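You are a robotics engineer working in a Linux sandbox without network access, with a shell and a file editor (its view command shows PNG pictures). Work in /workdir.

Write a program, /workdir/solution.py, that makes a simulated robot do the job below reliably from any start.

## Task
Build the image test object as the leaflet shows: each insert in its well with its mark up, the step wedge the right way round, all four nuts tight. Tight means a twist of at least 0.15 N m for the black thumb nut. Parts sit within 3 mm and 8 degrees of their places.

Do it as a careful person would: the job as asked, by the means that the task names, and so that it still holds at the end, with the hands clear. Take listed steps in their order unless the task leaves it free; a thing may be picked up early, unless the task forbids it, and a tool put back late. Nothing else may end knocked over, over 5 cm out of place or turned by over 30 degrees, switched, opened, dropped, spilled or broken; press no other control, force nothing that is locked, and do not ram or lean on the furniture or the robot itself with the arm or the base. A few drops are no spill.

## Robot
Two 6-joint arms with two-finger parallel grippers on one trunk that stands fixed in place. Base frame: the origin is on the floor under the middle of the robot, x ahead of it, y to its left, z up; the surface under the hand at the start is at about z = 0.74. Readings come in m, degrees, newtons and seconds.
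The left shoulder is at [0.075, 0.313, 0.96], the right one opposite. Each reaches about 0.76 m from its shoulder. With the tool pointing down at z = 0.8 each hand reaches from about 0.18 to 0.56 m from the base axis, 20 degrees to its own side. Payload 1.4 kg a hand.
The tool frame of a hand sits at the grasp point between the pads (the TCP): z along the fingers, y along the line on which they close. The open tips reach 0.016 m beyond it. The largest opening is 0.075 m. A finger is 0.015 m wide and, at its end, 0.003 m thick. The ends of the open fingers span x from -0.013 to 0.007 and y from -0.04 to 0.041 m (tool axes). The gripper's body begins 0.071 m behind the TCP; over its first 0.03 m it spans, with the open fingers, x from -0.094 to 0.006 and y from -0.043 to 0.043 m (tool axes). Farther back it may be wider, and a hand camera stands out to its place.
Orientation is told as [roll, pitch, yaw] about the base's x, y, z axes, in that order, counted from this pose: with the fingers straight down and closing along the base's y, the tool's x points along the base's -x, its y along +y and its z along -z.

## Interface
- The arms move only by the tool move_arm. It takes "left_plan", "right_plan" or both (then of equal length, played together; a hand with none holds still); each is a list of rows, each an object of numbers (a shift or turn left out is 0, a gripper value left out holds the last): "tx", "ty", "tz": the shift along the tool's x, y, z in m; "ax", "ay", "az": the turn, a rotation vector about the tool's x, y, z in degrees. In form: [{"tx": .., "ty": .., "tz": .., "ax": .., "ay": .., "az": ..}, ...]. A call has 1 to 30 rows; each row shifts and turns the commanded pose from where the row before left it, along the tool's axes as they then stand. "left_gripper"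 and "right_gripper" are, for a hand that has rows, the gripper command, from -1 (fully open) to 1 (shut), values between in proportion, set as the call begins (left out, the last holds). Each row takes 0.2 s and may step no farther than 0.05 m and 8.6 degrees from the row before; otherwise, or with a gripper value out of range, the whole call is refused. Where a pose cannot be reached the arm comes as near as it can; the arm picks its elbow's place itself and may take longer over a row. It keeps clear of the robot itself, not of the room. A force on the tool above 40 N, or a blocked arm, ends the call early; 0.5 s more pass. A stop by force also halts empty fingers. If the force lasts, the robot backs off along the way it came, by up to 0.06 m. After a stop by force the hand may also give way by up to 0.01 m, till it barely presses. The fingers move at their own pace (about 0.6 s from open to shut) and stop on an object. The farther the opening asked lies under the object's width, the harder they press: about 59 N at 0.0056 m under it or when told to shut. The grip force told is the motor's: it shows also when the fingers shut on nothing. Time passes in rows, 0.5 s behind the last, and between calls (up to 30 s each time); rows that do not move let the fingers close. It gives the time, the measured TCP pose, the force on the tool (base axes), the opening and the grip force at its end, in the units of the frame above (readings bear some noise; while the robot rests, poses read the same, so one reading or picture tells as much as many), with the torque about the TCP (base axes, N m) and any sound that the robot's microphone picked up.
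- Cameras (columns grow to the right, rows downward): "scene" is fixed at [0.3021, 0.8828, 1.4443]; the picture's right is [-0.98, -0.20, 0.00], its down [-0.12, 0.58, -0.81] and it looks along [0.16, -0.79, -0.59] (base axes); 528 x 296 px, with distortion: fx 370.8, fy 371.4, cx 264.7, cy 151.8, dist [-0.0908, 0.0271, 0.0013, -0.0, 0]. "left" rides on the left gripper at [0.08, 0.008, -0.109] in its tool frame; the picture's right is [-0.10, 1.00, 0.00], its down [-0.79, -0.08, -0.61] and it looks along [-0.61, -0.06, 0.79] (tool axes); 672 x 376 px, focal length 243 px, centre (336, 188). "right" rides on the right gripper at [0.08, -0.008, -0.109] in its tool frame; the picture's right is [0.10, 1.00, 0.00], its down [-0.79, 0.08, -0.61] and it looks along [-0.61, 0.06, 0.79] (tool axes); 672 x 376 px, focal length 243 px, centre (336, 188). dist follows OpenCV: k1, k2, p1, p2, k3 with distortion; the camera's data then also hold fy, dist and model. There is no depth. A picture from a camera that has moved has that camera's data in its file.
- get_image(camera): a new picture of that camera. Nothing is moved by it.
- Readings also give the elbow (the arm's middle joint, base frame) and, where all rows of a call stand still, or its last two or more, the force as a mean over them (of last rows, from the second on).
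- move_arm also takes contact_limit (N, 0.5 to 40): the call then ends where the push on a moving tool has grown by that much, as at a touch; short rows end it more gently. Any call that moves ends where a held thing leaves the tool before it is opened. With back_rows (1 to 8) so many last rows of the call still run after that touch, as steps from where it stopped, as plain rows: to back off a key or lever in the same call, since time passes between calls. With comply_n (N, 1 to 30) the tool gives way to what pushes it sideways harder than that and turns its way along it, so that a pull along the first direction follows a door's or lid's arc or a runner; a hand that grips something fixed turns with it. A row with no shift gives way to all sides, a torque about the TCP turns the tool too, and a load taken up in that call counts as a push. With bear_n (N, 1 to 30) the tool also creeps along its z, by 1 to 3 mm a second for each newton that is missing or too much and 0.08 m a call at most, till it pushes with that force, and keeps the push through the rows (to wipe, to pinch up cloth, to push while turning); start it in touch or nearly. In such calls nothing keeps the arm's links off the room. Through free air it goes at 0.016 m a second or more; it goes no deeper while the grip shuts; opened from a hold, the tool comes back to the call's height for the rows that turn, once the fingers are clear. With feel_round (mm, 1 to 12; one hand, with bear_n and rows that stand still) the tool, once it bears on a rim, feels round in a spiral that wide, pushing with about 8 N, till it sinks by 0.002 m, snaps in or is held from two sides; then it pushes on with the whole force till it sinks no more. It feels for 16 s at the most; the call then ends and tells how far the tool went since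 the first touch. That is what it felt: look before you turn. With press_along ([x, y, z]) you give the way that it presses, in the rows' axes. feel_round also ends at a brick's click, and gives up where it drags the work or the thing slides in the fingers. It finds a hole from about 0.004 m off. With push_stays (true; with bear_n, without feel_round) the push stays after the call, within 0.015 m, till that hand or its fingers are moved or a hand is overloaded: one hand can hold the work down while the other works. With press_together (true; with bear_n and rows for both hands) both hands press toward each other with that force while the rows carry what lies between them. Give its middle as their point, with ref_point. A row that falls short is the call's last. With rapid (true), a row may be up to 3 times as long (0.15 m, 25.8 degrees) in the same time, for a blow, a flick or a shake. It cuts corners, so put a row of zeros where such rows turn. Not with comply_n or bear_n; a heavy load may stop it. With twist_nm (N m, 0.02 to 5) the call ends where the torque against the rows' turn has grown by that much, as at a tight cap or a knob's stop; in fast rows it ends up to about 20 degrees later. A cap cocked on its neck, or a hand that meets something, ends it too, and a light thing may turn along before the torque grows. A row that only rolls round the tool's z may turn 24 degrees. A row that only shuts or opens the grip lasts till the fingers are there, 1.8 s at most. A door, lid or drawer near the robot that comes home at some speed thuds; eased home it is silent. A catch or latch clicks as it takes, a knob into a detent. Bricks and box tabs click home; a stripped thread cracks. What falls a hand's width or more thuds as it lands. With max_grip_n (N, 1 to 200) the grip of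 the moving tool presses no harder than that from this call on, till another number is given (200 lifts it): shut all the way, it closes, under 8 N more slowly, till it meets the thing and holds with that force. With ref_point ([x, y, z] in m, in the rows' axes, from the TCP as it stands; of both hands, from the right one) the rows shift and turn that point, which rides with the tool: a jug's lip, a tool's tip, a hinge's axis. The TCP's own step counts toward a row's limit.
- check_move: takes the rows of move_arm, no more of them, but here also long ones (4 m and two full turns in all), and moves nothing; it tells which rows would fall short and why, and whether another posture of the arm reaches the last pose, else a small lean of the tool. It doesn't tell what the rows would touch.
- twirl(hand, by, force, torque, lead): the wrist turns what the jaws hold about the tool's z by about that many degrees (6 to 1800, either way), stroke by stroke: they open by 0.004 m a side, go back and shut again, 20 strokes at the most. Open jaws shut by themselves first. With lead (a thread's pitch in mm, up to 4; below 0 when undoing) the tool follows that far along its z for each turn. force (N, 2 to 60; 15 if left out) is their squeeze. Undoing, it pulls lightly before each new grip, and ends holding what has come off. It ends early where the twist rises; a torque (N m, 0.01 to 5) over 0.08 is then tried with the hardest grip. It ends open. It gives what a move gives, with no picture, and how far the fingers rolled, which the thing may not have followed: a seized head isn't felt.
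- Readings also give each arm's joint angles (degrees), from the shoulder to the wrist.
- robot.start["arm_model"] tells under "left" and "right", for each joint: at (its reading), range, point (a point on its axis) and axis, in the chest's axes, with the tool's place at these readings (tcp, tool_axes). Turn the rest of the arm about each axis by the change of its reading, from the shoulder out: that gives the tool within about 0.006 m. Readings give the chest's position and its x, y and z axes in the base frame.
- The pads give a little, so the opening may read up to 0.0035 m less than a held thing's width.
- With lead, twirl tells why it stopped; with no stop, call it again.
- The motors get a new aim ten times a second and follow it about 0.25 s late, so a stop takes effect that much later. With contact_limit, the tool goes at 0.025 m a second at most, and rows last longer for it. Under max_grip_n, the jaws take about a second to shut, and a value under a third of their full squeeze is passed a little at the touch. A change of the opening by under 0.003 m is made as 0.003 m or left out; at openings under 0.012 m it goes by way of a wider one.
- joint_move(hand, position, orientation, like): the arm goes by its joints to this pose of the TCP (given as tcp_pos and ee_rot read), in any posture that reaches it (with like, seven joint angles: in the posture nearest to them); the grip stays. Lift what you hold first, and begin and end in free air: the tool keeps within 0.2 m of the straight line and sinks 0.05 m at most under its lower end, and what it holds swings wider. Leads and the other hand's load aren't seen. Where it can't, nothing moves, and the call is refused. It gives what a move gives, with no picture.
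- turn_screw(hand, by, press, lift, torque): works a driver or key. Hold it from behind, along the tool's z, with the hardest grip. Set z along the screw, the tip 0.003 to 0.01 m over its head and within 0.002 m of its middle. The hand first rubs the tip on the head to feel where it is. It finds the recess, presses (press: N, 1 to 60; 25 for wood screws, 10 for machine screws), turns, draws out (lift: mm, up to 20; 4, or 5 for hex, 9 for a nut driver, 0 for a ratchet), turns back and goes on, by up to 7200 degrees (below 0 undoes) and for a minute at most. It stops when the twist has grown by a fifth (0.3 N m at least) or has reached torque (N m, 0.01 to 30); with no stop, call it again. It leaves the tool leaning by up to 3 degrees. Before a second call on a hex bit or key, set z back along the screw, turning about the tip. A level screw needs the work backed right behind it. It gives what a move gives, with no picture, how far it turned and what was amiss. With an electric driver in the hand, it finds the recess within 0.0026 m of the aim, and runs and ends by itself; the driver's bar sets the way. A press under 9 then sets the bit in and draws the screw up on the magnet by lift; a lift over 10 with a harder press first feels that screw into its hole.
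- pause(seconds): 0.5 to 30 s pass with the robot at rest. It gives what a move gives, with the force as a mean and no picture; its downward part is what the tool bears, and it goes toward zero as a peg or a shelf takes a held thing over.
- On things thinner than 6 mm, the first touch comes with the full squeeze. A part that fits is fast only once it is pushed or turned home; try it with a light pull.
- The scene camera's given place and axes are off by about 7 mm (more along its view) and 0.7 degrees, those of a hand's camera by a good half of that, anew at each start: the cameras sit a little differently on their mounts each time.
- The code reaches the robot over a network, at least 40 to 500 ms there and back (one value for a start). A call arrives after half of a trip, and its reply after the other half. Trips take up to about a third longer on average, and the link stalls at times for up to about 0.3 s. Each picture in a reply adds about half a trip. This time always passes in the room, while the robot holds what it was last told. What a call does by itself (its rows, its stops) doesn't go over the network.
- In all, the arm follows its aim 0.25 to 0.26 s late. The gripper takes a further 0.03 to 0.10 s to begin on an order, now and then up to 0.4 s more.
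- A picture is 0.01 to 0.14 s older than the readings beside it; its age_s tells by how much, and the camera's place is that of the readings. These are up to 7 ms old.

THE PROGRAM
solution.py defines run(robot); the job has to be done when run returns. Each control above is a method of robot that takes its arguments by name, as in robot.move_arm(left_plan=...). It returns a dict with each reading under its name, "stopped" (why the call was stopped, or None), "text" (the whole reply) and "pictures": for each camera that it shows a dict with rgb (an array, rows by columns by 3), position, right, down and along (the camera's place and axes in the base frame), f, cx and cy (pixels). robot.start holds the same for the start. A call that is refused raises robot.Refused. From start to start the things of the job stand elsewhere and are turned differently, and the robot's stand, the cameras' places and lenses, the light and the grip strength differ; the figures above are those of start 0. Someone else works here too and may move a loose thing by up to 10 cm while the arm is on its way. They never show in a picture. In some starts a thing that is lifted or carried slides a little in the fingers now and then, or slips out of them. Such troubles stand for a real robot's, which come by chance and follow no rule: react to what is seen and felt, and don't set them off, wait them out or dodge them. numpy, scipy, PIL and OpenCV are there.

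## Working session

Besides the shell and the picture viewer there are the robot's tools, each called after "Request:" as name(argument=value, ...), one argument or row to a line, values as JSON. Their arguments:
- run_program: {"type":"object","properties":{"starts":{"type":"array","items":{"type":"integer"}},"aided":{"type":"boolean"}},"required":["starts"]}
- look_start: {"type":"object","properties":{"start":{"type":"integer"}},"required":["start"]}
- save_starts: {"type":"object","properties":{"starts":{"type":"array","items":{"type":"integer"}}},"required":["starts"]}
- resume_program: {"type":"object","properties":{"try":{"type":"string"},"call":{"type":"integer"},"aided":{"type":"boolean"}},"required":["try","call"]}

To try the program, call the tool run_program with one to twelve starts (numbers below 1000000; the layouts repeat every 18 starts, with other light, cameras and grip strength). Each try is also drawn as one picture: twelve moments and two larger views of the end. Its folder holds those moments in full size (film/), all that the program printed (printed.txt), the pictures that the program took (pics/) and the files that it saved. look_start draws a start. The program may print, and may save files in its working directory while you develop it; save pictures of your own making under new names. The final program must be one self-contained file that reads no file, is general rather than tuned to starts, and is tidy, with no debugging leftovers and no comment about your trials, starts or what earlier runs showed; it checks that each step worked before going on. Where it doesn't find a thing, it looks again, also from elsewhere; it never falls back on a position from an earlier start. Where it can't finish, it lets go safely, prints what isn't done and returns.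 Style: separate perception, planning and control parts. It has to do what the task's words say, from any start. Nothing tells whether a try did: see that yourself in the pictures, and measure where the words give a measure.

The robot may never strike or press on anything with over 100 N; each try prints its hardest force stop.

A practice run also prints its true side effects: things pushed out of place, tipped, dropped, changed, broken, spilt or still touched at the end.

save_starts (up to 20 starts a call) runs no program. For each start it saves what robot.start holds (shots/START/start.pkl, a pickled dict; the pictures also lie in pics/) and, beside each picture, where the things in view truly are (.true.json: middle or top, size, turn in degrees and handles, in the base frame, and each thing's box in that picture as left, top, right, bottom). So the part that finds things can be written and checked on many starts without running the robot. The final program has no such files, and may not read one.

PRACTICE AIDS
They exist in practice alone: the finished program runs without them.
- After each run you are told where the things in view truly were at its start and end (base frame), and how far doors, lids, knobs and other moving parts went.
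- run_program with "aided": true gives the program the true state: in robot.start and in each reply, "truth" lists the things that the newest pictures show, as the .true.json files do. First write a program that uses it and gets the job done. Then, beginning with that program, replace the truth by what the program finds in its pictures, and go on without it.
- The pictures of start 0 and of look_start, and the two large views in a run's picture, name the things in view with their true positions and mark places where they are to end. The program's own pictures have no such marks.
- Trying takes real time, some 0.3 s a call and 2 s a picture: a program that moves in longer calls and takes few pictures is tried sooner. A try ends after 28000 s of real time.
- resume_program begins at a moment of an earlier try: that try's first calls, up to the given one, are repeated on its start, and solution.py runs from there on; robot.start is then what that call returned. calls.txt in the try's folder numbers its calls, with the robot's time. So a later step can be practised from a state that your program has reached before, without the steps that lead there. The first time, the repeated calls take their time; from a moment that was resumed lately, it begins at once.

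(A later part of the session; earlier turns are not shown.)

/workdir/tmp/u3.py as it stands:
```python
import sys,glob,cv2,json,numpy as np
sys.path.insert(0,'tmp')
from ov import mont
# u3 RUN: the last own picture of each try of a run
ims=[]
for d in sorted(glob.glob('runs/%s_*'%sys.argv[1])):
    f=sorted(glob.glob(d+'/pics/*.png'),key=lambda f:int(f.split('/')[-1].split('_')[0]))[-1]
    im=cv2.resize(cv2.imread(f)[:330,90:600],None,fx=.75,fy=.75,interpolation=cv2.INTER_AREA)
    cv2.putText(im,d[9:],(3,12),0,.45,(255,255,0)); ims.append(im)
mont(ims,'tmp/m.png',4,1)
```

Request:
run_program(
  starts=[70002,72019,74036,76053,78070,80087,82104,84121,86138,88155,90172,92189],
)

```text
start 70002: the program ran to its end; ended at 1359 s after 589 calls; force stops 0; side effects: none; picture: runs/052_start70002/film.png
truly, at the start (base frame, m): pink insert plate middle [0.534, 0.039, 0.766], turned 111.0 degrees; blue fibre insert middle [0.545, 0.29, 0.758], turned -90.0 degrees; yellow speck insert middle [0.649, 0.356, 0.758], turned -90.0 degrees; green mass insert middle [0.597, 0.224, 0.758], turned -90.0 degrees; green mass insert middle [0.649, 0.29, 0.758], turned -90.0 degrees; blue fibre insert middle [0.597, 0.356, 0.758], turned -90.0 degrees; yellow speck insert middle [0.545, 0.224, 0.758], turned -90.0 degrees; yellow speck insert middle [0.597, 0.29, 0.758], turned -90.0 degrees; green mass insert middle [0.545, 0.356, 0.758], turned -90.0 degrees; blue fibre insert middle [0.649, 0.224, 0.758], turned -90.0 degrees; step wedge middle [0.441, 0.254, 0.758], turned 0.0 degrees; clear cover plate middle [0.545, -0.176, 0.753], turned 0.0 degrees; red contrast plug middle [0.282, -0.231, 0.751], turned 0.0 degrees; white spacer middle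 [0.493, 0.356, 0.753], turned -90.0 degrees; white spacer middle [0.493, 0.29, 0.753], turned -90.0 degrees; white spacer middle [0.493, 0.224, 0.753], turned -90.0 degrees
truly, at the end (base frame, m): pink insert plate middle [0.354, -0.004, 0.766], turned 103.0 degrees; blue fibre insert middle [0.329, -0.065, 0.764], turned 97.0 degrees; yellow speck insert middle [0.403, -0.048, 0.764], turned -103.0 degrees; green mass insert middle [0.311, 0.008, 0.764], turned -166.0 degrees; green mass insert middle [0.394, -0.011, 0.764], turned -164.0 degrees; blue fibre insert middle [0.385, 0.025, 0.764], turned -89.0 degrees; yellow speck insert middle [0.32, -0.028, 0.764], turned -114.0 degrees; yellow speck insert middle [0.348, 0.018, 0.764], turned 175.0 degrees; green mass insert middle [0.366, -0.056, 0.764], turned 113.0 degrees; blue fibre insert middle [0.357, -0.02, 0.764], turned -74.0 degrees; step wedge middle [0.34, 0.053, 0.764], turned 103.0 degrees; clear cover plate middle [0.354, -0.005, 0.788], turned 103.0 degrees; red contrast plug middle [0.353, -0.005, 0.795], turned -5.0 degrees; white spacer middle [0.386, 0.092, 0.77], turned -134.0 degrees; white spacer middle [0.281, 0.067, 0.77], turned -149.0 degrees; white spacer middle [0.425, -0.076, 0.77], turned -108.0 degrees
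Trying again: the nut is not where it was.
The test object is built and its nuts are tight.

start 72019: the program ran to its end; ended at 1490 s after 627 calls; force stops 0; side effects: none; picture: runs/052_start72019/film.png
truly, at the start (base frame, m): pink insert plate middle [0.485, 0.086, 0.766], turned -144.0 degrees; blue fibre insert middle [0.545, 0.34, 0.758], turned -90.0 degrees; yellow speck insert middle [0.649, 0.406, 0.758], turned -90.0 degrees; green mass insert middle [0.597, 0.274, 0.758], turned -90.0 degrees; green mass insert middle [0.649, 0.34, 0.758], turned -90.0 degrees; blue fibre insert middle [0.597, 0.406, 0.758], turned -90.0 degrees; yellow speck insert middle [0.545, 0.274, 0.758], turned -90.0 degrees; yellow speck insert middle [0.597, 0.34, 0.758], turned -90.0 degrees; green mass insert middle [0.545, 0.406, 0.758], turned -90.0 degrees; blue fibre insert middle [0.649, 0.274, 0.758], turned -90.0 degrees; step wedge middle [0.441, 0.304, 0.758], turned 0.0 degrees; clear cover plate middle [0.54, -0.125, 0.753], turned -2.0 degrees; red contrast plug middle [0.243, -0.199, 0.751], turned -148.0 degrees; white spacer middle [0.493, 0.406, 0.753], turned -90.0 degrees; white spacer middle [0.493, 0.34, 0.753], turned -90.0 degrees; white spacer middle [0.493, 0.274, 0.753], turned -90.0 degrees
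truly, at the end (base frame, m): pink insert plate middle [0.328, -0.02, 0.766], turned -94.0 degrees; blue fibre insert middle [0.37, 0.031, 0.764], turned -95.0 degrees; yellow speck insert middle [0.294, 0.036, 0.764], turned -172.0 degrees; green mass insert middle [0.364, -0.045, 0.764], turned 176.0 degrees; green mass insert middle [0.291, -0.001, 0.764], turned 179.0 degrees; blue fibre insert middle [0.289, -0.039, 0.764], turned 94.0 degrees; yellow speck insert middle [0.367, -0.007, 0.764], turned 120.0 degrees; yellow speck insert middle [0.326, -0.042, 0.764], turned -166.0 degrees; green mass insert middle [0.332, 0.033, 0.764], turned -35.0 degrees; blue fibre insert middle [0.329, -0.004, 0.764], turned -104.0 degrees; step wedge middle [0.323, -0.079, 0.764], turned -94.0 degrees; clear cover plate middle [0.328, -0.019, 0.788], turned 86.0 degrees; red contrast plug middle [0.328, -0.02, 0.795], turned 173.0 degrees; white spacer middle [0.268, -0.102, 0.77], turned -163.0 degrees; white spacer middle [0.375, -0.11, 0.77], turned -152.0 degrees; white spacer middle [0.388, 0.062, 0.77], turned -136.0 degrees
Trying again: the fingers missed the spacer.
Trying again: the right arm does not reach there.
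The test object is built and its nuts are tight.

start 74036: the program ran to its end; ended at 1317 s after 560 calls; force stops 0; side effects: none; picture: runs/052_start74036/film.png
truly, at the start (base frame, m): pink insert plate middle [0.537, 0.061, 0.766], turned -179.0 degrees; blue fibre insert middle [0.545, 0.29, 0.758], turned -90.0 degrees; yellow speck insert middle [0.649, 0.356, 0.758], turned -90.0 degrees; green mass insert middle [0.597, 0.224, 0.758], turned -90.0 degrees; green mass insert middle [0.649, 0.29, 0.758], turned -90.0 degrees; blue fibre insert middle [0.597, 0.356, 0.758], turned -90.0 degrees; yellow speck insert middle [0.545, 0.224, 0.758], turned -90.0 degrees; yellow speck insert middle [0.597, 0.29, 0.758], turned -90.0 degrees; green mass insert middle [0.545, 0.356, 0.758], turned -90.0 degrees; blue fibre insert middle [0.649, 0.224, 0.758], turned -90.0 degrees; step wedge middle [0.441, 0.254, 0.758], turned 0.0 degrees; clear cover plate middle [0.529, -0.175, 0.753], turned 5.0 degrees; red contrast plug middle [0.436, -0.292, 0.755], turned -85.0 degrees; white spacer middle [0.493, 0.356, 0.753], turned -90.0 degrees; white spacer middle [0.493, 0.29, 0.753], turned -90.0 degrees; white spacer middle [0.493, 0.224, 0.753], turned -90.0 degrees
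truly, at the end (base frame, m): pink insert plate middle [0.356, 0.005, 0.766], turned 100.0 degrees; blue fibre insert middle [0.329, -0.055, 0.764], turned 96.0 degrees; yellow speck insert middle [0.403, -0.041, 0.764], turned -113.0 degrees; green mass insert middle [0.315, 0.02, 0.764], turned -164.0 degrees; green mass insert middle [0.397, -0.004, 0.764], turned -159.0 degrees; blue fibre insert middle [0.39, 0.033, 0.764], turned -85.0 degrees; yellow speck insert middle [0.321, -0.018, 0.764], turned 178.0 degrees; yellow speck insert middle [0.352, 0.027, 0.764], turned 177.0 degrees; green mass insert middle [0.366, -0.048, 0.764], turned -91.0 degrees; blue fibre insert middle [0.359, -0.011, 0.764], turned -85.0 degrees; step wedge middle [0.345, 0.063, 0.764], turned 100.0 degrees; clear cover plate middle [0.356, 0.005, 0.788], turned 100.0 degrees; red contrast plug middle [0.355, 0.004, 0.795], turned -59.0 degrees; white spacer middle [0.395, 0.099, 0.77], turned -112.0 degrees; white spacer middle [0.288, 0.08, 0.77], turned -135.0 degrees; white spacer middle [0.424, -0.071, 0.77], turned -133.0 degrees
Trying again: the spacer is not where it was.
The test object is built and its nuts are tight.

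start 76053: the program ran to its end; ended at 1327 s after 600 calls; force stops 0; side effects: none; picture: runs/052_start76053/film.png
truly, at the start (base frame, m): pink insert plate middle [0.456, -0.005, 0.766], turned 179.0 degrees; blue fibre insert middle [0.545, 0.29, 0.758], turned -90.0 degrees; yellow speck insert middle [0.649, 0.356, 0.758], turned -90.0 degrees; green mass insert middle [0.597, 0.224, 0.758], turned -90.0 degrees; green mass insert middle [0.649, 0.29, 0.758], turned -90.0 degrees; blue fibre insert middle [0.597, 0.356, 0.758], turned -90.0 degrees; yellow speck insert middle [0.545, 0.224, 0.758], turned -90.0 degrees; yellow speck insert middle [0.597, 0.29, 0.758], turned -90.0 degrees; green mass insert middle [0.545, 0.356, 0.758], turned -90.0 degrees; blue fibre insert middle [0.649, 0.224, 0.758], turned -90.0 degrees; step wedge middle [0.441, 0.254, 0.758], turned 0.0 degrees; clear cover plate middle [0.545, -0.176, 0.753], turned 0.0 degrees; red contrast plug middle [0.253, -0.242, 0.751], turned 144.0 degrees; white spacer middle [0.493, 0.356, 0.753], turned -90.0 degrees; white spacer middle [0.493, 0.29, 0.753], turned -90.0 degrees; white spacer middle [0.493, 0.224, 0.753], turned -90.0 degrees
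truly, at the end (base frame, m): pink insert plate middle [0.338, 0.002, 0.766], turned 101.0 degrees; blue fibre insert middle [0.31, -0.058, 0.764], turned 97.0 degrees; yellow speck insert middle [0.385, -0.045, 0.764], turned -100.0 degrees; green mass insert middle [0.296, 0.016, 0.764], turned -168.0 degrees; green mass insert middle [0.378, -0.007, 0.764], turned -168.0 degrees; blue fibre insert middle [0.371, 0.031, 0.764], turned -75.0 degrees; yellow speck insert middle [0.303, -0.021, 0.764], turned -115.0 degrees; yellow speck insert middle [0.333, 0.023, 0.764], turned 175.0 degrees; green mass insert middle [0.348, -0.052, 0.764], turned -114.0 degrees; blue fibre insert middle [0.341, -0.014, 0.764], turned -75.0 degrees; step wedge middle [0.326, 0.059, 0.764], turned 101.0 degrees; clear cover plate middle [0.338, 0.001, 0.788], turned -80.0 degrees; red contrast plug middle [0.338, 0.002, 0.795], turned 120.0 degrees; white spacer middle [0.375, 0.097, 0.77], turned -134.0 degrees; white spacer middle [0.269, 0.077, 0.77], turned 155.0 degrees; white spacer middle [0.406, -0.073, 0.77], turned -131.0 degrees
Trying again: the yellow insert is not home in its seat.
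The test object is built and its nuts are tight.

start 78070: the program ran to its end; ended at 1191 s after 568 calls; force stops 0; side effects: none; picture: runs/052_start78070/film.png
truly, at the start (base frame, m): pink insert plate middle [0.463, 0.134, 0.766], turned 98.0 degrees; blue fibre insert middle [0.545, 0.39, 0.758], turned -90.0 degrees; yellow speck insert middle [0.649, 0.456, 0.758], turned -90.0 degrees; green mass insert middle [0.597, 0.324, 0.758], turned -90.0 degrees; green mass insert middle [0.649, 0.39, 0.758], turned -90.0 degrees; blue fibre insert middle [0.597, 0.456, 0.758], turned -90.0 degrees; yellow speck insert middle [0.545, 0.324, 0.758], turned -90.0 degrees; yellow speck insert middle [0.597, 0.39, 0.758], turned -90.0 degrees; green mass insert middle [0.545, 0.456, 0.758], turned -90.0 degrees; blue fibre insert middle [0.649, 0.324, 0.758], turned -90.0 degrees; step wedge middle [0.441, 0.354, 0.758], turned 0.0 degrees; clear cover plate middle [0.556, -0.079, 0.753], turned -4.0 degrees; red contrast plug middle [0.35, -0.17, 0.751], turned -40.0 degrees; white spacer middle [0.493, 0.456, 0.753], turned -90.0 degrees; white spacer middle [0.493, 0.39, 0.753], turned -90.0 degrees; white spacer middle [0.493, 0.324, 0.753], turned -90.0 degrees
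truly, at the end (base frame, m): pink insert plate middle [0.339, -0.026, 0.766], turned 89.0 degrees; blue fibre insert middle [0.3, -0.078, 0.764], turned -91.0 degrees; yellow speck insert middle [0.376, -0.081, 0.764], turned -123.0 degrees; green mass insert middle [0.302, -0.003, 0.764], turned 179.0 degrees; green mass insert middle [0.338, -0.08, 0.764], turned 180.0 degrees; blue fibre insert middle [0.377, -0.005, 0.764], turned -92.0 degrees; yellow speck insert middle [0.301, -0.041, 0.764], turned -128.0 degrees; yellow speck insert middle [0.34, -0.004, 0.764], turned 163.0 degrees; green mass insert middle [0.376, -0.043, 0.764], turned -127.0 degrees; blue fibre insert middle [0.339, -0.042, 0.764], turned -91.0 degrees; step wedge middle [0.341, 0.034, 0.764], turned 88.0 degrees; clear cover plate middle [0.34, -0.025, 0.788], turned -91.0 degrees; red contrast plug middle [0.34, -0.025, 0.795], turned 7.0 degrees; white spacer middle [0.395, 0.06, 0.77], turned -128.0 degrees; white spacer middle [0.391, -0.113, 0.77], turned -146.0 degrees; white spacer middle [0.284, -0.111, 0.77], turned 157.0 degrees
The test object is built and its nuts are tight.

start 80087: the program ran to its end; ended at 1365 s after 605 calls; force stops 0; side effects: none; picture: runs/052_start80087/film.png
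truly, at the start (base frame, m): pink insert plate middle [0.462, -0.017, 0.766], turned 108.0 degrees; blue fibre insert middle [0.545, 0.24, 0.758], turned -90.0 degrees; yellow speck insert middle [0.649, 0.306, 0.758], turned -90.0 degrees; green mass insert middle [0.597, 0.174, 0.758], turned -90.0 degrees; green mass insert middle [0.649, 0.24, 0.758], turned -90.0 degrees; blue fibre insert middle [0.597, 0.306, 0.758], turned -90.0 degrees; yellow speck insert middle [0.545, 0.174, 0.758], turned -90.0 degrees; yellow speck insert middle [0.597, 0.24, 0.758], turned -90.0 degrees; green mass insert middle [0.545, 0.306, 0.758], turned -90.0 degrees; blue fibre insert middle [0.649, 0.174, 0.758], turned -90.0 degrees; step wedge middle [0.441, 0.204, 0.758], turned 0.0 degrees; clear cover plate middle [0.545, -0.226, 0.753], turned 0.0 degrees; red contrast plug middle [0.282, -0.229, 0.751], turned 0.0 degrees; white spacer middle [0.493, 0.306, 0.753], turned -90.0 degrees; white spacer middle [0.493, 0.24, 0.753], turned -90.0 degrees; white spacer middle [0.493, 0.174, 0.753], turned -90.0 degrees
truly, at the end (base frame, m): pink insert plate middle [0.328, 0.005, 0.766], turned 102.0 degrees; blue fibre insert middle [0.302, -0.055, 0.764], turned 106.0 degrees; yellow speck insert middle [0.376, -0.04, 0.764], turned -112.0 degrees; green mass insert middle [0.287, 0.019, 0.764], turned -147.0 degrees; green mass insert middle [0.368, -0.003, 0.764], turned -168.0 degrees; blue fibre insert middle [0.361, 0.034, 0.764], turned -80.0 degrees; yellow speck insert middle [0.293, -0.018, 0.764], turned 177.0 degrees; yellow speck insert middle [0.323, 0.026, 0.764], turned 175.0 degrees; green mass insert middle [0.339, -0.048, 0.764], turned -114.0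 degrees; blue fibre insert middle [0.331, -0.011, 0.764], turned -79.0 degrees; step wedge middle [0.316, 0.063, 0.764], turned 103.0 degrees; clear cover plate middle [0.328, 0.006, 0.788], turned 102.0 degrees; red contrast plug middle [0.327, 0.006, 0.796], turned -7.0 degrees; white spacer middle [0.363, 0.101, 0.77], turned -115.0 degrees; white spacer middle [0.257, 0.079, 0.77], turned -150.0 degrees; white spacer middle [0.398, -0.068, 0.77], turned -111.0 degrees
Trying again: the nut did not go in.
The test object is built and its nuts are tight.

start 82104: the program ran to its end; ended at 1202 s after 574 calls; force stops 0; side effects: none; picture: runs/052_start82104/film.png
truly, at the start (base frame, m): pink insert plate middle [0.504, 0.044, 0.766], turned -93.0 degrees; blue fibre insert middle [0.551, 0.277, 0.758], turned -91.0 degrees; yellow speck insert middle [0.656, 0.34, 0.758], turned -91.0 degrees; green mass insert middle [0.601, 0.21, 0.758], turned -91.0 degrees; green mass insert middle [0.655, 0.274, 0.758], turned -91.0 degrees; blue fibre insert middle [0.604, 0.342, 0.758], turned -91.0 degrees; yellow speck insert middle [0.549, 0.211, 0.758], turned -91.0 degrees; yellow speck insert middle [0.603, 0.276, 0.758], turned -91.0 degrees; green mass insert middle [0.552, 0.343, 0.758], turned -91.0 degrees; blue fibre insert middle [0.653, 0.208, 0.758], turned -91.0 degrees; step wedge middle [0.446, 0.243, 0.758], turned -1.0 degrees; clear cover plate middle [0.561, -0.168, 0.753], turned -1.0 degrees; red contrast plug middle [0.33, -0.184, 0.751], turned 27.0 degrees; white spacer middle [0.501, 0.344, 0.753], turned -91.0 degrees; white spacer middle [0.499, 0.278, 0.753], turned -91.0 degrees; white spacer middle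 [0.497, 0.212, 0.753], turned -91.0 degrees
truly, at the end (base frame, m): pink insert plate middle [0.328, -0.028, 0.766], turned -92.0 degrees; blue fibre insert middle [0.367, 0.025, 0.764], turned -91.0 degrees; yellow speck insert middle [0.291, 0.028, 0.764], turned -151.0 degrees; green mass insert middle [0.364, -0.051, 0.764], turned -169.0 degrees; green mass insert middle [0.29, -0.011, 0.764], turned 159.0 degrees; blue fibre insert middle [0.289, -0.049, 0.764], turned 86.0 degrees; yellow speck insert middle [0.366, -0.012, 0.764], turned -20.0 degrees; yellow speck insert middle [0.327, -0.049, 0.764], turned -163.0 degrees; green mass insert middle [0.329, 0.026, 0.764], turned -113.0 degrees; blue fibre insert middle [0.329, -0.012, 0.764], turned -96.0 degrees; step wedge middle [0.325, -0.086, 0.764], turned -92.0 degrees; clear cover plate middle [0.327, -0.027, 0.788], turned 88.0 degrees; red contrast plug middle [0.327, -0.027, 0.795], turned 44.0 degrees; white spacer middle [0.271, -0.112, 0.77], turned -165.0 degrees; white spacer middle [0.378, -0.115, 0.77], turned -149.0 degrees; white spacer middle [0.276, 0.06, 0.77], turned -126.0 degrees
The test object is built and its nuts are tight.

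start 84121: the program ran to its end; ended at 1346 s after 589 calls; force stops 0; side effects: none; picture: runs/052_start84121/film.png
truly, at the start (base frame, m): pink insert plate middle [0.478, -0.064, 0.766], turned -81.0 degrees; blue fibre insert middle [0.545, 0.19, 0.758], turned -90.0 degrees; yellow speck insert middle [0.649, 0.256, 0.758], turned -90.0 degrees; green mass insert middle [0.597, 0.124, 0.758], turned -90.0 degrees; green mass insert middle [0.649, 0.19, 0.758], turned -90.0 degrees; blue fibre insert middle [0.597, 0.256, 0.758], turned -90.0 degrees; yellow speck insert middle [0.545, 0.124, 0.758], turned -90.0 degrees; yellow speck insert middle [0.597, 0.19, 0.758], turned -90.0 degrees; green mass insert middle [0.545, 0.256, 0.758], turned -90.0 degrees; blue fibre insert middle [0.649, 0.124, 0.758], turned -90.0 degrees; step wedge middle [0.441, 0.154, 0.758], turned 0.0 degrees; clear cover plate middle [0.545, -0.276, 0.753], turned 0.0 degrees; red contrast plug middle [0.319, -0.384, 0.751], turned 58.0 degrees; white spacer middle [0.493, 0.256, 0.753], turned -90.0 degrees; white spacer middle [0.493, 0.19, 0.753], turned -90.0 degrees; white spacer middle [0.493, 0.124, 0.753], turned -90.0 degrees
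truly, at the end (base frame, m): pink insert plate middle [0.341, 0.006, 0.766], turned -82.0 degrees; blue fibre insert middle [0.37, 0.065, 0.764], turned -83.0 degrees; yellow speck insert middle [0.295, 0.054, 0.764], turned -162.0 degrees; green mass insert middle [0.382, -0.01, 0.764], turned -151.0 degrees; green mass insert middle [0.301, 0.016, 0.764], turned -156.0 degrees; blue fibre insert middle [0.306, -0.021, 0.764], turned 99.0 degrees; yellow speck insert middle [0.376, 0.028, 0.764], turned -10.0 degrees; yellow speck insert middle [0.344, -0.016, 0.764], turned -155.0 degrees; green mass insert middle [0.333, 0.06, 0.764], turned 116.0 degrees; blue fibre insert middle [0.338, 0.022, 0.764], turned -79.0 degrees; step wedge middle [0.349, -0.052, 0.764], turned -82.0 degrees; clear cover plate middle [0.341, 0.006, 0.788], turned 98.0 degrees; red contrast plug middle [0.341, 0.006, 0.795], turned 122.0 degrees; white spacer middle [0.299, -0.086, 0.77], turned -170.0 degrees; white spacer middle [0.407, -0.071, 0.77], turned -97.0 degrees; white spacer middle [0.276, 0.084, 0.77], turned -175.0 degrees
The test object is built and its nuts are tight.

start 86138: the program ran to its end; ended at 1358 s after 580 calls; force stops 0; side effects: none; picture: runs/052_start86138/film.png
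truly, at the start (base frame, m): pink insert plate middle [0.457, -0.084, 0.766], turned -162.0 degrees; blue fibre insert middle [0.547, 0.166, 0.758], turned -86.0 degrees; yellow speck insert middle [0.646, 0.239, 0.758], turned -86.0 degrees; green mass insert middle [0.604, 0.104, 0.758], turned -86.0 degrees; green mass insert middle [0.651, 0.174, 0.758], turned -86.0 degrees; blue fibre insert middle [0.594, 0.236, 0.758], turned -86.0 degrees; yellow speck insert middle [0.552, 0.1, 0.758], turned -86.0 degrees; yellow speck insert middle [0.599, 0.17, 0.758], turned -86.0 degrees; green mass insert middle [0.542, 0.232, 0.758], turned -86.0 degrees; blue fibre insert middle [0.655, 0.108, 0.758], turned -86.0 degrees; step wedge middle [0.446, 0.123, 0.758], turned 4.0 degrees; clear cover plate middle [0.545, -0.276, 0.753], turned 0.0 degrees; red contrast plug middle [0.304, -0.333, 0.751], turned -118.0 degrees; white spacer middle [0.49, 0.228, 0.753], turned -86.0 degrees; white spacer middle [0.495, 0.162, 0.753], turned -86.0 degrees; white spacer middle [0.5, 0.096, 0.753], turned -86.0 degrees
truly, at the end (base frame, m): pink insert plate middle [0.326, -0.02, 0.766], turned -92.0 degrees; blue fibre insert middle [0.366, 0.033, 0.764], turned -92.0 degrees; yellow speck insert middle [0.29, 0.035, 0.764], turned -161.0 degrees; green mass insert middle [0.364, -0.043, 0.764], turned -161.0 degrees; green mass insert middle [0.289, -0.003, 0.764], turned -126.0 degrees; blue fibre insert middle [0.288, -0.04, 0.764], turned -92.0 degrees; yellow speck insert middle [0.365, -0.006, 0.764], turned 52.0 degrees; yellow speck insert middle [0.325, -0.042, 0.764], turned -163.0 degrees; green mass insert middle [0.327, 0.034, 0.764], turned -17.0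 degrees; blue fibre insert middle [0.327, -0.004, 0.764], turned -97.0 degrees; step wedge middle [0.324, -0.079, 0.764], turned -92.0 degrees; clear cover plate middle [0.326, -0.019, 0.788], turned 88.0 degrees; red contrast plug middle [0.326, -0.02, 0.795], turned -47.0 degrees; white spacer middle [0.27, -0.104, 0.77], turned -124.0 degrees; white spacer middle [0.378, -0.108, 0.77], turned 149.0 degrees; white spacer middle [0.382, 0.065, 0.77], turned -105.0 degrees
The test object is built and its nuts are tight.

start 88155: the program ran to its end; ended at 1351 s after 585 calls; force stops 0; side effects: none; picture: runs/052_start88155/film.png
truly, at the start (base frame, m): pink insert plate middle [0.467, -0.003, 0.766], turned -78.0 degrees; blue fibre insert middle [0.545, 0.24, 0.758], turned -90.0 degrees; yellow speck insert middle [0.649, 0.306, 0.758], turned -90.0 degrees; green mass insert middle [0.597, 0.174, 0.758], turned -90.0 degrees; green mass insert middle [0.649, 0.24, 0.758], turned -90.0 degrees; blue fibre insert middle [0.597, 0.306, 0.758], turned -90.0 degrees; yellow speck insert middle [0.545, 0.174, 0.758], turned -90.0 degrees; yellow speck insert middle [0.597, 0.24, 0.758], turned -90.0 degrees; green mass insert middle [0.545, 0.306, 0.758], turned -90.0 degrees; blue fibre insert middle [0.649, 0.174, 0.758], turned -90.0 degrees; step wedge middle [0.441, 0.204, 0.758], turned 0.0 degrees; clear cover plate middle [0.551, -0.211, 0.753], turned -2.0 degrees; red contrast plug middle [0.444, -0.315, 0.755], turned -92.0 degrees; white spacer middle [0.493, 0.306, 0.753], turned -90.0 degrees; white spacer middle [0.493, 0.24, 0.753], turned -90.0 degrees; white spacer middle [0.493, 0.174, 0.753], turned -90.0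 degrees
truly, at the end (base frame, m): pink insert plate middle [0.335, -0.006, 0.766], turned -79.0 degrees; blue fibre insert middle [0.362, 0.054, 0.764], turned -79.0 degrees; yellow speck insert middle [0.288, 0.04, 0.764], turned -149.0 degrees; green mass insert middle [0.376, -0.02, 0.764], turned -115.0 degrees; green mass insert middle [0.295, 0.003, 0.764], turned -152.0 degrees; blue fibre insert middle [0.302, -0.034, 0.764], turned 99.0 degrees; yellow speck insert middle [0.369, 0.017, 0.764], turned -79.0 degrees; yellow speck insert middle [0.339, -0.028, 0.764], turned -153.0 degrees; green mass insert middle [0.325, 0.047, 0.764], turned 120.0 degrees; blue fibre insert middle [0.332, 0.009, 0.764], turned -78.0 degrees; step wedge middle [0.346, -0.064, 0.764], turned -80.0 degrees; clear cover plate middle [0.335, -0.007, 0.788], turned 100.0 degrees; red contrast plug middle [0.335, -0.007, 0.795], turned -45.0 degrees; white spacer middle [0.298, -0.1, 0.77], turned -115.0 degrees; white spacer middle [0.267, 0.069, 0.77], turned -133.0 degrees; white spacer middle [0.373, 0.089, 0.77], turned -115.0 degrees
Trying again: the yellow insert is not where it was.
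The test object is built and its nuts are tight.

start 90172: the program ran to its end; ended at 1303 s after 591 calls; force stops 0; side effects: none; picture: runs/052_start90172/film.png
truly, at the start (base frame, m): pink insert plate middle [0.45, -0.059, 0.766], turned 86.0 degrees; blue fibre insert middle [0.545, 0.19, 0.758], turned -90.0 degrees; yellow speck insert middle [0.649, 0.256, 0.758], turned -90.0 degrees; green mass insert middle [0.597, 0.124, 0.758], turned -90.0 degrees; green mass insert middle [0.649, 0.19, 0.758], turned -90.0 degrees; blue fibre insert middle [0.597, 0.256, 0.758], turned -90.0 degrees; yellow speck insert middle [0.545, 0.124, 0.758], turned -90.0 degrees; yellow speck insert middle [0.597, 0.19, 0.758], turned -90.0 degrees; green mass insert middle [0.545, 0.256, 0.758], turned -90.0 degrees; blue fibre insert middle [0.649, 0.124, 0.758], turned -90.0 degrees; step wedge middle [0.441, 0.154, 0.758], turned 0.0 degrees; clear cover plate middle [0.55, -0.277, 0.753], turned 3.0 degrees; red contrast plug middle [0.323, -0.352, 0.751], turned -147.0 degrees; white spacer middle [0.493, 0.256, 0.753], turned -90.0 degrees; white spacer middle [0.493, 0.19, 0.753], turned -90.0 degrees; white spacer middle [0.493, 0.124, 0.753], turned -90.0 degrees
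truly, at the end (base frame, m): pink insert plate middle [0.32, -0.004, 0.766], turned 96.0 degrees; blue fibre insert middle [0.288, -0.062, 0.764], turned 94.0 degrees; yellow speck insert middle [0.364, -0.054, 0.764], turned -131.0 degrees; green mass insert middle [0.28, 0.014, 0.764], turned -142.0 degrees; green mass insert middle [0.36, -0.015, 0.764], turned -148.0 degrees; blue fibre insert middle [0.355, 0.022, 0.764], turned -83.0 degrees; yellow speck insert middle [0.284, -0.024, 0.764], turned -48.0 degrees; yellow speck insert middle [0.318, 0.018, 0.764], turned -120.0 degrees; green mass insert middle [0.326, -0.058, 0.764], turned 104.0 degrees; blue fibre insert middle [0.322, -0.02, 0.764], turned -75.0 degrees; step wedge middle [0.314, 0.055, 0.764], turned 96.0 degrees; clear cover plate middle [0.319, -0.003, 0.788], turned -84.0 degrees; red contrast plug middle [0.319, -0.003, 0.796], turned -87.0 degrees; white spacer middle [0.364, 0.088, 0.77], turned -111.0 degrees; white spacer middle [0.257, 0.076, 0.77], turned -135.0 degrees; white spacer middle [0.383, -0.083, 0.77], turned -135.0 degrees
The test object is built and its nuts are tight.

start 92189: the program ran to its end; ended at 1221 s after 574 calls; force stops 0; side effects: none; picture: runs/052_start92189/film.png
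truly, at the start (base frame, m): pink insert plate middle [0.472, 0.034, 0.766], turned -105.0 degrees; blue fibre insert middle [0.545, 0.29, 0.758], turned -90.0 degrees; yellow speck insert middle [0.649, 0.356, 0.758], turned -90.0 degrees; green mass insert middle [0.597, 0.224, 0.758], turned -90.0 degrees; green mass insert middle [0.649, 0.29, 0.758], turned -90.0 degrees; blue fibre insert middle [0.597, 0.356, 0.758], turned -90.0 degrees; yellow speck insert middle [0.545, 0.224, 0.758], turned -90.0 degrees; yellow speck insert middle [0.597, 0.29, 0.758], turned -90.0 degrees; green mass insert middle [0.545, 0.356, 0.758], turned -90.0 degrees; blue fibre insert middle [0.649, 0.224, 0.758], turned -90.0 degrees; step wedge middle [0.441, 0.254, 0.758], turned 0.0 degrees; clear cover plate middle [0.545, -0.176, 0.753], turned 0.0 degrees; red contrast plug middle [0.345, -0.203, 0.751], turned 143.0 degrees; white spacer middle [0.493, 0.356, 0.753], turned -90.0 degrees; white spacer middle [0.493, 0.29, 0.753], turned -90.0 degrees; white spacer middle [0.493, 0.224, 0.753], turned -90.0 degrees
truly, at the end (base frame, m): pink insert plate middle [0.341, -0.006, 0.766], turned -84.0 degrees; blue fibre insert middle [0.373, 0.052, 0.764], turned -86.0 degrees; yellow speck insert middle [0.298, 0.043, 0.764], turned -142.0 degrees; green mass insert middle [0.381, -0.024, 0.764], turned -173.0 degrees; green mass insert middle [0.301, 0.005, 0.764], turned -164.0 degrees; blue fibre insert middle [0.306, -0.031, 0.764], turned 101.0 degrees; yellow speck insert middle [0.377, 0.013, 0.764], turned 133.0 degrees; yellow speck insert middle [0.343, -0.028, 0.764], turned -156.0 degrees; green mass insert middle [0.335, 0.047, 0.764], turned -116.0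 degrees; blue fibre insert middle [0.339, 0.009, 0.764], turned -79.0 degrees; step wedge middle [0.347, -0.065, 0.764], turned -84.0 degrees; clear cover plate middle [0.341, -0.006, 0.788], turned 96.0 degrees; red contrast plug middle [0.34, -0.006, 0.795], turned 171.0 degrees; white spacer middle [0.296, -0.097, 0.77], turned -156.0 degrees; white spacer middle [0.404, -0.085, 0.77], turned -48.0 degrees; white spacer middle [0.278, 0.074, 0.77], turned -136.0 degrees
The test object is built and its nuts are tight.
```

```bash
cd /workdir && python3 tmp/u3.py 052; rm -f dev.txt; wc -l src/*; cat src/i_job.py
```

```text
      0 src/__pycache__
    192 src/a_geom.py
    207 src/b_edges.py
    110 src/c_plate.py
    423 src/d_parts.py
    257 src/e_bench.py
    137 src/f_model.py
    355 src/g_plan.py
    198 src/h_arm.py
     10 src/head.txt
    451 src/i_job.py
   2340 total
from h_arm import *
# ----------------------------------------------------------------------------
# Control: the job
# ----------------------------------------------------------------------------

TOUR = [(75, 0.19, 0), (25, 0.15, 0), (10, 0.16, 35), (-25, 0.2, 0), (-75, 0.17, 0)]
SURVEY = [(0.3, 0.1, 0.27, 0), (0.3, 0.33, 0.25, 0), (0.48, 0.27, 0.22, 55), (0.6, 0.37, 0.2, 0),
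          (0.6, 0.17, 0.2, 0), (0.48, 0.27, 0.22, -55)]
OVER_STUDS = STUD_HEIGHT + 0.008
CLEAR_HEIGHT = PLATE_TOP + 0.07
NUT_GRIP, NUT_OPENING = 25, NUT.width + 0.016
SNUG, TIGHT = 0.24, 0.33


class Job:
    """Builds the test object.

    toured holds where the plate lay when each arm was last calibrated, and berth where it was last brought.
    """

    def __init__(self, robot):
        self.arms = {arm.model: arm for arm in (Arm(robot, "right"), Arm(robot, "left"))}
        self.bench, self.toured, self.berth, self.done, self.active = Bench(), {}, None, [], None

    # Looking around

    def park(self, arm):
        if np.abs(arm.joints - PARK).max() > 5:
            arm.travel(PARK, self.bench.blocks())

    def use(self, arm):
        """Gets the other arm out of the way, and this one calibrated where the plate now lies."""
        for other in self.arms.values():
            if other is not arm:
                self.park(other)
        self.active = arm
        if plate_shift(self.toured[arm], self.bench.plate) > 0.06:
            self.tour(arm)
        return arm

    def look_at(self, arm, target, height, swing, tilt=0):
        """A view of target; None if the arm cannot give one."""
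        blocks = self.bench.blocks()
        joints = viewpoint(arm.model, blocks, target, height, swing, tilt)
        if joints is None:
            return None
        with contextlib.suppress(OutOfReach):
            arm.travel(joints, blocks, None if arm.held else OPEN)
        return arm.find_held(arm.look()) if arm.held else arm.look()

    def tour(self, arm):
        """Calibrates an arm by views of the plate from several sides, and returns these.

        The other arm's tour tells where the plate lies, unless it has moved since.
        """
        bench, model = self.bench, arm.model
        anchor = next((plate for other, plate in self.toured.items()
                       if other is not arm and plate_shift(plate, bench.plate) < 0.06), None)
        for _ in range(3):
            sightings, views = [], []
            for swing, height, tilt in TOUR:
                view = self.look_at(arm, bench.plate[:3, 3], height, swing, tilt)
                fit = view and bench.track_plate(view)
                if fit:
                    sightings.append((arm.joints, inverse(view.camera) @ fit.pose, fit.deviation))
                    bench.plate = model.calibrate(sightings, anchor)
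                    views.append(view)
            if len(views) > 2 and model.misfit < 1.6:
                break
            anchor = None
        else:
            raise Setback(f"the {arm.hand} arm could not be calibrated")
        for view, (joints, _, _) in zip(views, sightings):
            view.camera = model.camera(joints)
        model.known += [(sighting, bench.plate) for sighting in sightings]
        self.toured[arm] = bench.plate
        return views

    def survey(self, arm):
        views = [self.look_at(arm, np.array([x, arm.model.side * y, TABLE]), height, swing)
                 for x, y, height, swing in SURVEY]
        return list(filter(None, views))

    def get_bearings(self):
        bench, views = self.bench, []
        for arm, other in itertools.permutations(self.arms.values()):
            self.park(other)
            self.active = arm
            for swing in (30, -10, 60):
                arm.travel(viewpoint(arm.model, bench.blocks(), WORK_CENTRE, 0.27, swing), bench.blocks())
                if arm.tune_camera() and bench.track_plate(arm.look(), 0.2):
                    break
            else:
                raise Setback("the pink plate was not found")
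            views += self.tour(arm) + self.survey(arm)
        for view in views:
            bench.ground.add(view)
        bench.ground.clear(bench.plate)
        bench.observe(views)
        for kind in KINDS:
            self.search(kind, next((part.pose[:3, 3] for part in bench.likeliest(kind)), WORK_CENTRE))

    def find_plate(self, arm):
        """Finds the plate from where the hand is, or else from elsewhere; tells whether it lies as it did."""
        bench, before, joints = self.bench, self.bench.plate, arm.joints
        if not bench.track_plate(arm.find_held(arm.look()) if arm.held else arm.look()):
            views = (self.look_at(arm, before[:3, 3], 0.22, swing) for swing in (0, 50, -50))
            if not any(view and bench.track_plate(view) for view in views):
                raise Setback("the pink plate was lost from sight")
        still = plate_shift(before, bench.plate) < 0.012
        if still and arm.joints is not joints:
            arm.travel(joints, bench.blocks())
        return still

    def approach(self, arm, goal, width=None):
        """Goes to the tool pose that goal gives over the plate, and follows the plate if it has moved."""
        for _ in range(3):
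            arm.travel(goal(), self.bench.blocks(), width)
            if self.find_plate(arm):
                return
        raise Setback("the pink plate does not lie still")

    # The plate

    def bring_plate(self):
        """Slides the plate to where the arms reach all its open seats, unless it still lies there."""
        if self.berth is not None and plate_shift(self.berth, self.bench.plate) < 0.025:
            return
        for _ in range(5):
            places = plate_route(self.bench, self.arms)
            choice = places and choose_haul(self.bench, self.arms, places)
            if not choice:
                break
            self.haul(self.use(self.arms[choice[0]]), *choice[1:])
        self.berth = self.bench.plate

    def haul(self, arm, handle, hold, plates):
        """Takes the plate by a handle and slides it. By a web, the hand also bears some of its weight."""
        bench, opening, planned = self.bench, handle.width + 0.017, self.bench.plate
        self.approach(arm, lambda: shifted(bench.plate @ hold, UP * (OVER_STUDS + WELL_DEPTH)), opening)
        arm.slide(shifted(bench.plate @ hold, UP * (handle.height - handle.grip + 0.008)), free=True)
        if not self.find_plate(arm) or plate_shift(planned, bench.plate) > 0.02:
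            raise Setback("the pink plate has moved")
        start = bench.plate @ hold
        arm.slide(shifted(start, UP * (handle.height - handle.grip + 0.006)), start, pace=0.005)
        arm.close(40)
        if not arm.holds(handle.width):
            raise Setback(f"the fingers missed the {handle.name}")
        tools = [shifted(plate @ hold, UP * (bench.plate[2, 3] - PLATE_TOP)) for plate in plates]
        steps = np.diff([tool[:3, 3] for tool in [start] + tools], axis=0)
        pushes = 2.5 * steps / np.maximum(np.linalg.norm(steps, axis=1, keepdims=True), 0.003)
        try:
            arm.trace(tools, push=pushes + 3.5 * UP * (handle is WEB), relax=False)
        finally:
            arm.release(opening)
            bench.plate = levelled(arm.tool @ inverse(hold), PLATE_TOP)
            arm.rise(0.06)
            self.find_plate(arm)

    # Taking and putting

    def plan(self, parts, seat):
        """The first of some parts that can be taken, and how: the arm, the opening, the grasp, and
        where to set the part down if it cannot go straight to its seat."""
        for room, part in itertools.product((TAKING, TAKING / 2), parts):
            choice = (choose_righting(self.bench, self.arms, part, room) if part.fallen
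                      else choose_grasp(self.bench, self.arms, part, seat, room))
            if choice:
                return part, self.arms[choice[0]], part.kind.across(choice[1]) + room, *choice[1:]
        for part in parts:
            part.doubt()
        raise Setback(f"no {seat.kind.name} can be reached" if parts else f"no {seat.kind.name} was found")

    def take(self, seat):
        """Picks up a part for a seat. Returns the arm, and where to set the part down if it must be."""
        bench, kind = self.bench, seat.kind
        parts = sorted(bench.likeliest(kind), key=lambda part: apart(part.pose, bench.plate))
        for _ in range(4):
            part, arm, opening, grasp, spot = self.plan(parts, seat)
            planned, over = part.pose, UP * headroom(kind, part.pose, part.pose @ grasp)
            self.use(arm).travel(shifted(planned @ grasp, over + 0.012 * UP), bench.blocks(), opening)
            if not bench.confirm(arm.look(), part) and part.doubts < 2:
                part.doubt()
                raise Setback(f"the {kind.name} is not where it was")
            if apart(part.pose, planned) < 0.013 and np.linalg.norm(difference(part.pose, planned)[3:]) < 10:
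                break
        else:
            raise Setback(f"the {kind.name} does not lie still")
        tool, width = part.pose @ grasp, kind.across(grasp)
        arm.slide(shifted(tool, over + 0.008 * UP), tool, pace=0.008, free=True)
        if arm.tool[2, 3] > tool[2, 3] + 0.003:
            arm.slide(shifted(tool, -0.001 * UP), pace=0.003, width=width + LEAVING)
        arm.close()
        if not arm.holds(width):
            part.doubt()
            raise Setback(f"the fingers missed the {kind.name}")
        arm.held, arm.grip = part, inverse(arm.tool) @ part.pose
        arm.grip[1, 3] = -arm.grip[1, 2] * (kind.grip + 0.005 - kind.height / 2) * (not part.fallen)
        bench.parts.remove(part)
        return arm, spot

    def let_go(self, arm):
        """Opens the fingers a little and lifts them clear of the part, which it returns."""
        part, kind, frame = arm.held, arm.held.kind, arm.tool @ arm.grip
        part.pose, part.views, part.seat = kind.settled(frame), [], None
        arm.release(arm.held_width + LEAVING)
        arm.rise(headroom(kind, frame, arm.tool) + 0.018)
        return part

    def set_down(self, arm, spot):
        """Sets the held part on the table."""
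        arm.travel(shifted(spot @ inverse(arm.grip), UP * 0.015), self.bench.blocks())
        arm.slide(shifted(spot @ inverse(arm.grip), -0.003 * UP), pace=0.006)
        self.bench.parts.append(self.let_go(arm))

    def seated_tool(self, arm, seat):
        """The tool's pose with the held part home in a seat."""
        bench, kind, frame = self.bench, seat.kind, self.bench.home(seat)
        if kind is NUT:
            spin = stroke(arm.model, frame, bench.blocks())[1] - bearing(inverse(arm.grip)[:3, 1]) + 90
        else:
            spin = choose_spin(arm.model, kind, arm.grip, frame, bench.blocks())
        if spin is None:
            raise Setback(f"the {kind.name} cannot be put in as it is held")
        return lambda rise=0.0: shifted(spun(bench.plate @ seat.frame, spin) @ inverse(arm.grip), rise * UP)

    def put(self, arm, seat):
        """Lowers the held part into its seat."""
        kind, tool = seat.kind, self.seated_tool(arm, seat)
        high = max(OVER_STUDS - seat.frame[2, 3] + kind.height / 2, seat.depth + 0.009)
        for attempt in range(4 if kind is NUT else 3):
            self.approach(arm, lambda: tool(high))
            arm.slide(tool(seat.depth + 0.007), tool(seat.depth + 0.004), free=True)
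            arm.press([tool(seat.depth + rise / 1000) for rise in (2.5, 1, -0.5, -1.5, -2, -2, -2, -2)],
                      np.array([0, 0, 0, 1, 4, 7, 10, 11]) / 1000)
            if self.screw(arm, seat, tool, attempt > 0) if kind is NUT else self.sink(arm, seat, tool):
                return
        raise Setback(f"the {kind.name} did not go in")

    def sink(self, arm, seat, tool):
        """Feels round where the part may bear on a rim, and takes it home once it is in; tells whether it is."""
        def rise():
            return arm.tool[2, 3] - tool()[2, 3]

        def feel_round():
            arm.press([shifted(tool(rise()), 0.006 * share * heading(1440 * share))
                       for share in np.linspace(0, 1, 30)], 0.008)

        if rise() > seat.depth - 0.005 or seat.kind is WEDGE:
            feel_round()
        if rise() > seat.depth - 0.004:
            return False
        if rise() > 0.001:
            arm.slide(shifted(arm.tool, -UP * (rise() + 0.004)), pace=0.008)
        if rise() > 0.003:
            feel_round()
        return rise() < 0.004 and apart(arm.tool, tool()) < 0.007

    def screw(self, arm, seat, tool, seek):
        """Gives the nut a first turn, with seek after feeling round for the stud; tells whether the thread holds it."""
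        frame = self.bench.plate @ seat.frame
        _, first, last = stroke(arm.model, self.bench.home(seat), self.bench.blocks())
        down = tool(arm.tool[2, 3] - tool()[2, 3])
        if seek:
            arm.press([shifted(down, 0.004 * math.sin(math.pi * share) * heading(1080 * share))
                       for share in np.linspace(0, 1, 20)], 0.01)
        arm.press(rolls(down, frame, last - first), 0.011, rapid=True)
        before = arm.tool
        arm.slide(shifted(before, 0.012 * UP), pace=0.006)
        threaded = arm.tool[2, 3] - before[2, 3] < 0.0043 + 0.001 * arm.load
        if threaded:
            arm.slide(before)
        return threaded

    def inspect(self, arm, seat):
        """Makes sure that a seat's part is home, if need be by looking from elsewhere too.

        A part that is not there, or sits badly and is no nut, leaves the seat open again.
        """
        bench, seen, lodgings = self.bench, False, []
        for swing in (None, 40, -40):
            view = arm.look() if swing is None else self.look_at(arm, (bench.plate @ seat.frame)[:3, 3], 0.15, swing)
            if view and bench.track_plate(view):
                seen, lodging = True, bench.lodging(view, seat)
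                lodgings += [] if lodging is None else [lodging]
                if lodgings and np.median([seat.flaw(lodging) for lodging in lodgings]) < 1:
                    return
        if seen and not (lodgings and seat.kind is NUT):
            bench.filled.remove(seat)
            bench.parts += [Part(seat.kind, bench.plate @ seat.frame @ lodging, 1.0, seat) for lodging in lodgings[:1]]
            seat.play *= 1.5
        raise Setback(f"the {seat.kind.name} is not home in its seat")

    # The nuts

    @contextlib.contextmanager
    def at_nut(self, arm, seat, share):
        """Has the open fingers around the nut on a stud, so far through a stroke, and lifts them off afterwards.

        Gives the tool's pose, the nut's frame and the angle of a stroke.
        """
        bench = self.bench
        _, first, last = stroke(arm.model, bench.home(seat), bench.blocks())
        grasp = seat.frame @ grasp_pose(NUT, first + share * (last - first), 0)
        self.approach(arm, lambda: shifted(bench.plate @ grasp, 0.028 * UP), NUT_OPENING)
        arm.slide(shifted(bench.plate @ grasp, 0.024 * UP), bench.plate @ grasp, free=True)
        yield bench.plate @ grasp, bench.plate @ seat.frame, last - first
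        arm.release(NUT_OPENING)
        arm.rise(0.03)

    def run_down(self, arm, seat):
        """Turns the nut on a stud in quick strokes till it resists."""
        with self.at_nut(arm, seat, 0) as (tool, frame, angle), contextlib.suppress(Setback):
            onward = rolls(tool, frame, angle)
            for _ in range(16):
                arm.close(NUT_GRIP)
                if not arm.holds(NUT.width) or arm.twist(onward, 0.004, SNUG, rapid=True):
                    break
                arm.trace([arm.tool] + rolls(onward[-1], frame, -angle), width=NUT_OPENING, rapid=True, relax=False)

    def pull_tight(self, arm, seat):
        """Turns the nut on a stud slowly, with the hardest grip, till it stands the twist."""
        with self.at_nut(arm, seat, 0.5) as (_, frame, _):
            arm.close(200)
            tight = arm.twist([rolls(arm.tool, frame, -angle)[-1] for angle in range(1, 29)], 0.0, TIGHT)
            if not (tight and arm.holds(NUT.width)):
                raise Setback("the nut is not tight yet")

    def tighten(self, seat):
        """Tightens the nut on a stud, with the arm at work unless the other does it much more easily."""
        frame, blocks = self.bench.home(seat), self.bench.blocks()
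        arm = self.use(self.arms[min(self.arms, key=lambda model: stroke(model, frame, blocks)[0]
                                     - (model is self.active.model))])
        self.run_down(arm, seat)
        self.inspect(arm, seat)
        self.pull_tight(arm, seat)

    # Setbacks

    def close_ups(self, point):
        arm = min(self.arms.values(), key=lambda arm: arm.model.distance(point))
        return [(arm, point * (1, 1, 0) + UP * TABLE, 0.19, swing) for swing in (0, 60, -60)]

    def search(self, kind, near):
        """Looks for parts of a kind till none is missing: around a point, then all over the table,
        and more closely at whatever it has only glimpsed."""
        bench, examined = self.bench, []
        stops = self.close_ups(near) + [
            (self.arms[model], np.array([x, model.side * y, TABLE]), height - 0.03, swing + 20)
            for model in sorted(self.arms, key=lambda model: model.distance(near)) for x, y, height, swing in SURVEY]
        while stops and len(bench.likeliest(kind)) < bench.missing(kind):
            arm, *stop = stops.pop(0)
            view = self.look_at(self.use(arm), *stop)
            if view:
                bench.track_plate(view)
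                bench.observe([view], fallen=True)
            for part in bench.parts:
                if part.kind is kind and view in part.views and part not in examined + bench.likeliest(kind):
                    examined.append(part)
                    stops[:0] = self.close_ups(part.pose[:3, 3])[:2]

    def free_hand(self, arm):
        """Sets down what the fingers still hold, and lifts them clear."""
        bench = self.bench
        if arm.held and arm.holds(arm.held_width):
            kind = arm.held.kind
            frame = kind.settled(arm.tool @ arm.grip)
            hands = [(arm.model, 180 - lean_of(arm.tool))]
            for spot, spin in itertools.product(itertools.islice(free_spots(bench, kind, hands, [frame[:3, 3]]), 8),
                                                (0, 45, -45, 90, -90)):
                goal = kind.resting(spun(spot, spin) @ pose(rotation=frame[:3, :3]), TABLE)
                if effort(arm.model, goal @ inverse(arm.grip), arm.held_width + LEAVING, bench.blocks()) < math.inf:
                    return self.set_down(arm, goal)
            raise Setback(f"there is no room to set the {kind.name} down")
        arm.release(np.clip(arm.width + LEAVING, 0.02, OPEN))
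        if arm.tool[2, 3] < CLEAR_HEIGHT - 0.005:
            arm.rise(CLEAR_HEIGHT - arm.tool[2, 3])

    def recover(self, seat):
        """Frees the hand after a setback and looks for a part that is lost, first in its seat."""
        bench, arm, kind = self.bench, self.active, seat.kind
        tool = arm.tool
        self.free_hand(arm)
        if len(bench.likeliest(kind)) < bench.missing(kind) and apart(tool, bench.plate @ seat.frame) < 0.08:
            if seat not in bench.filled:
                bench.filled.append(seat)
                with contextlib.suppress(Setback):
                    self.inspect(arm, seat)
        self.search(kind, tool[:3, 3])

    # The steps

    def fill(self, seat):
        """Brings a part into a seat, or else to where it can be taken for that."""
        if not self.bench.likeliest(seat.kind):
            self.search(seat.kind, WORK_CENTRE)
        arm, spot = self.take(seat)
        if spot is None:
            self.put(arm, seat)
            self.let_go(arm)
            self.bench.filled.append(seat)
        else:
            self.set_down(arm, spot)

    def finish(self, seat):
        if seat.kind is NUT:
            self.tighten(seat)
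        else:
            self.inspect(self.active, seat)
        self.done.append(seat)

    def complete(self, seat):
        """Works on a seat till it is done, and recovers from setbacks."""
        troubled = False
        for _ in range(16):
            try:
                if troubled:
                    self.recover(seat)
                troubled = False
                self.bring_plate()
                if seat not in self.bench.filled:
                    self.fill(seat)
                if seat in self.bench.filled:
                    self.finish(seat)
                    return
            except Setback as setback:
                print(f"Trying again: {setback}.")
                troubled = True
        raise Setback(f"the {seat.kind.name} could not be put in")

    def withdraw(self):
        """Lets go safely and takes both hands away."""
        for step, arm in itertools.product((self.free_hand, self.park), self.arms.values()):
            with contextlib.suppress(Setback):
                step(arm)

    def steps(self):
        return [self.get_bearings] + [functools.partial(self.complete, seat) for seat in self.bench.seats]


def run(robot):
    job = Job(robot)
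    try:
        for step in job.steps():
            step()
    except Setback as setback:
        print(f"Giving up: {setback}.")
    finally:
        job.withdraw()
    left = [seat.kind.name for seat in job.bench.seats if seat not in job.done]
    print(f"Not done: {', '.join(left)}." if left else "The test object is built and its nuts are tight.")wc: src/__pycache__: Is a directory
```

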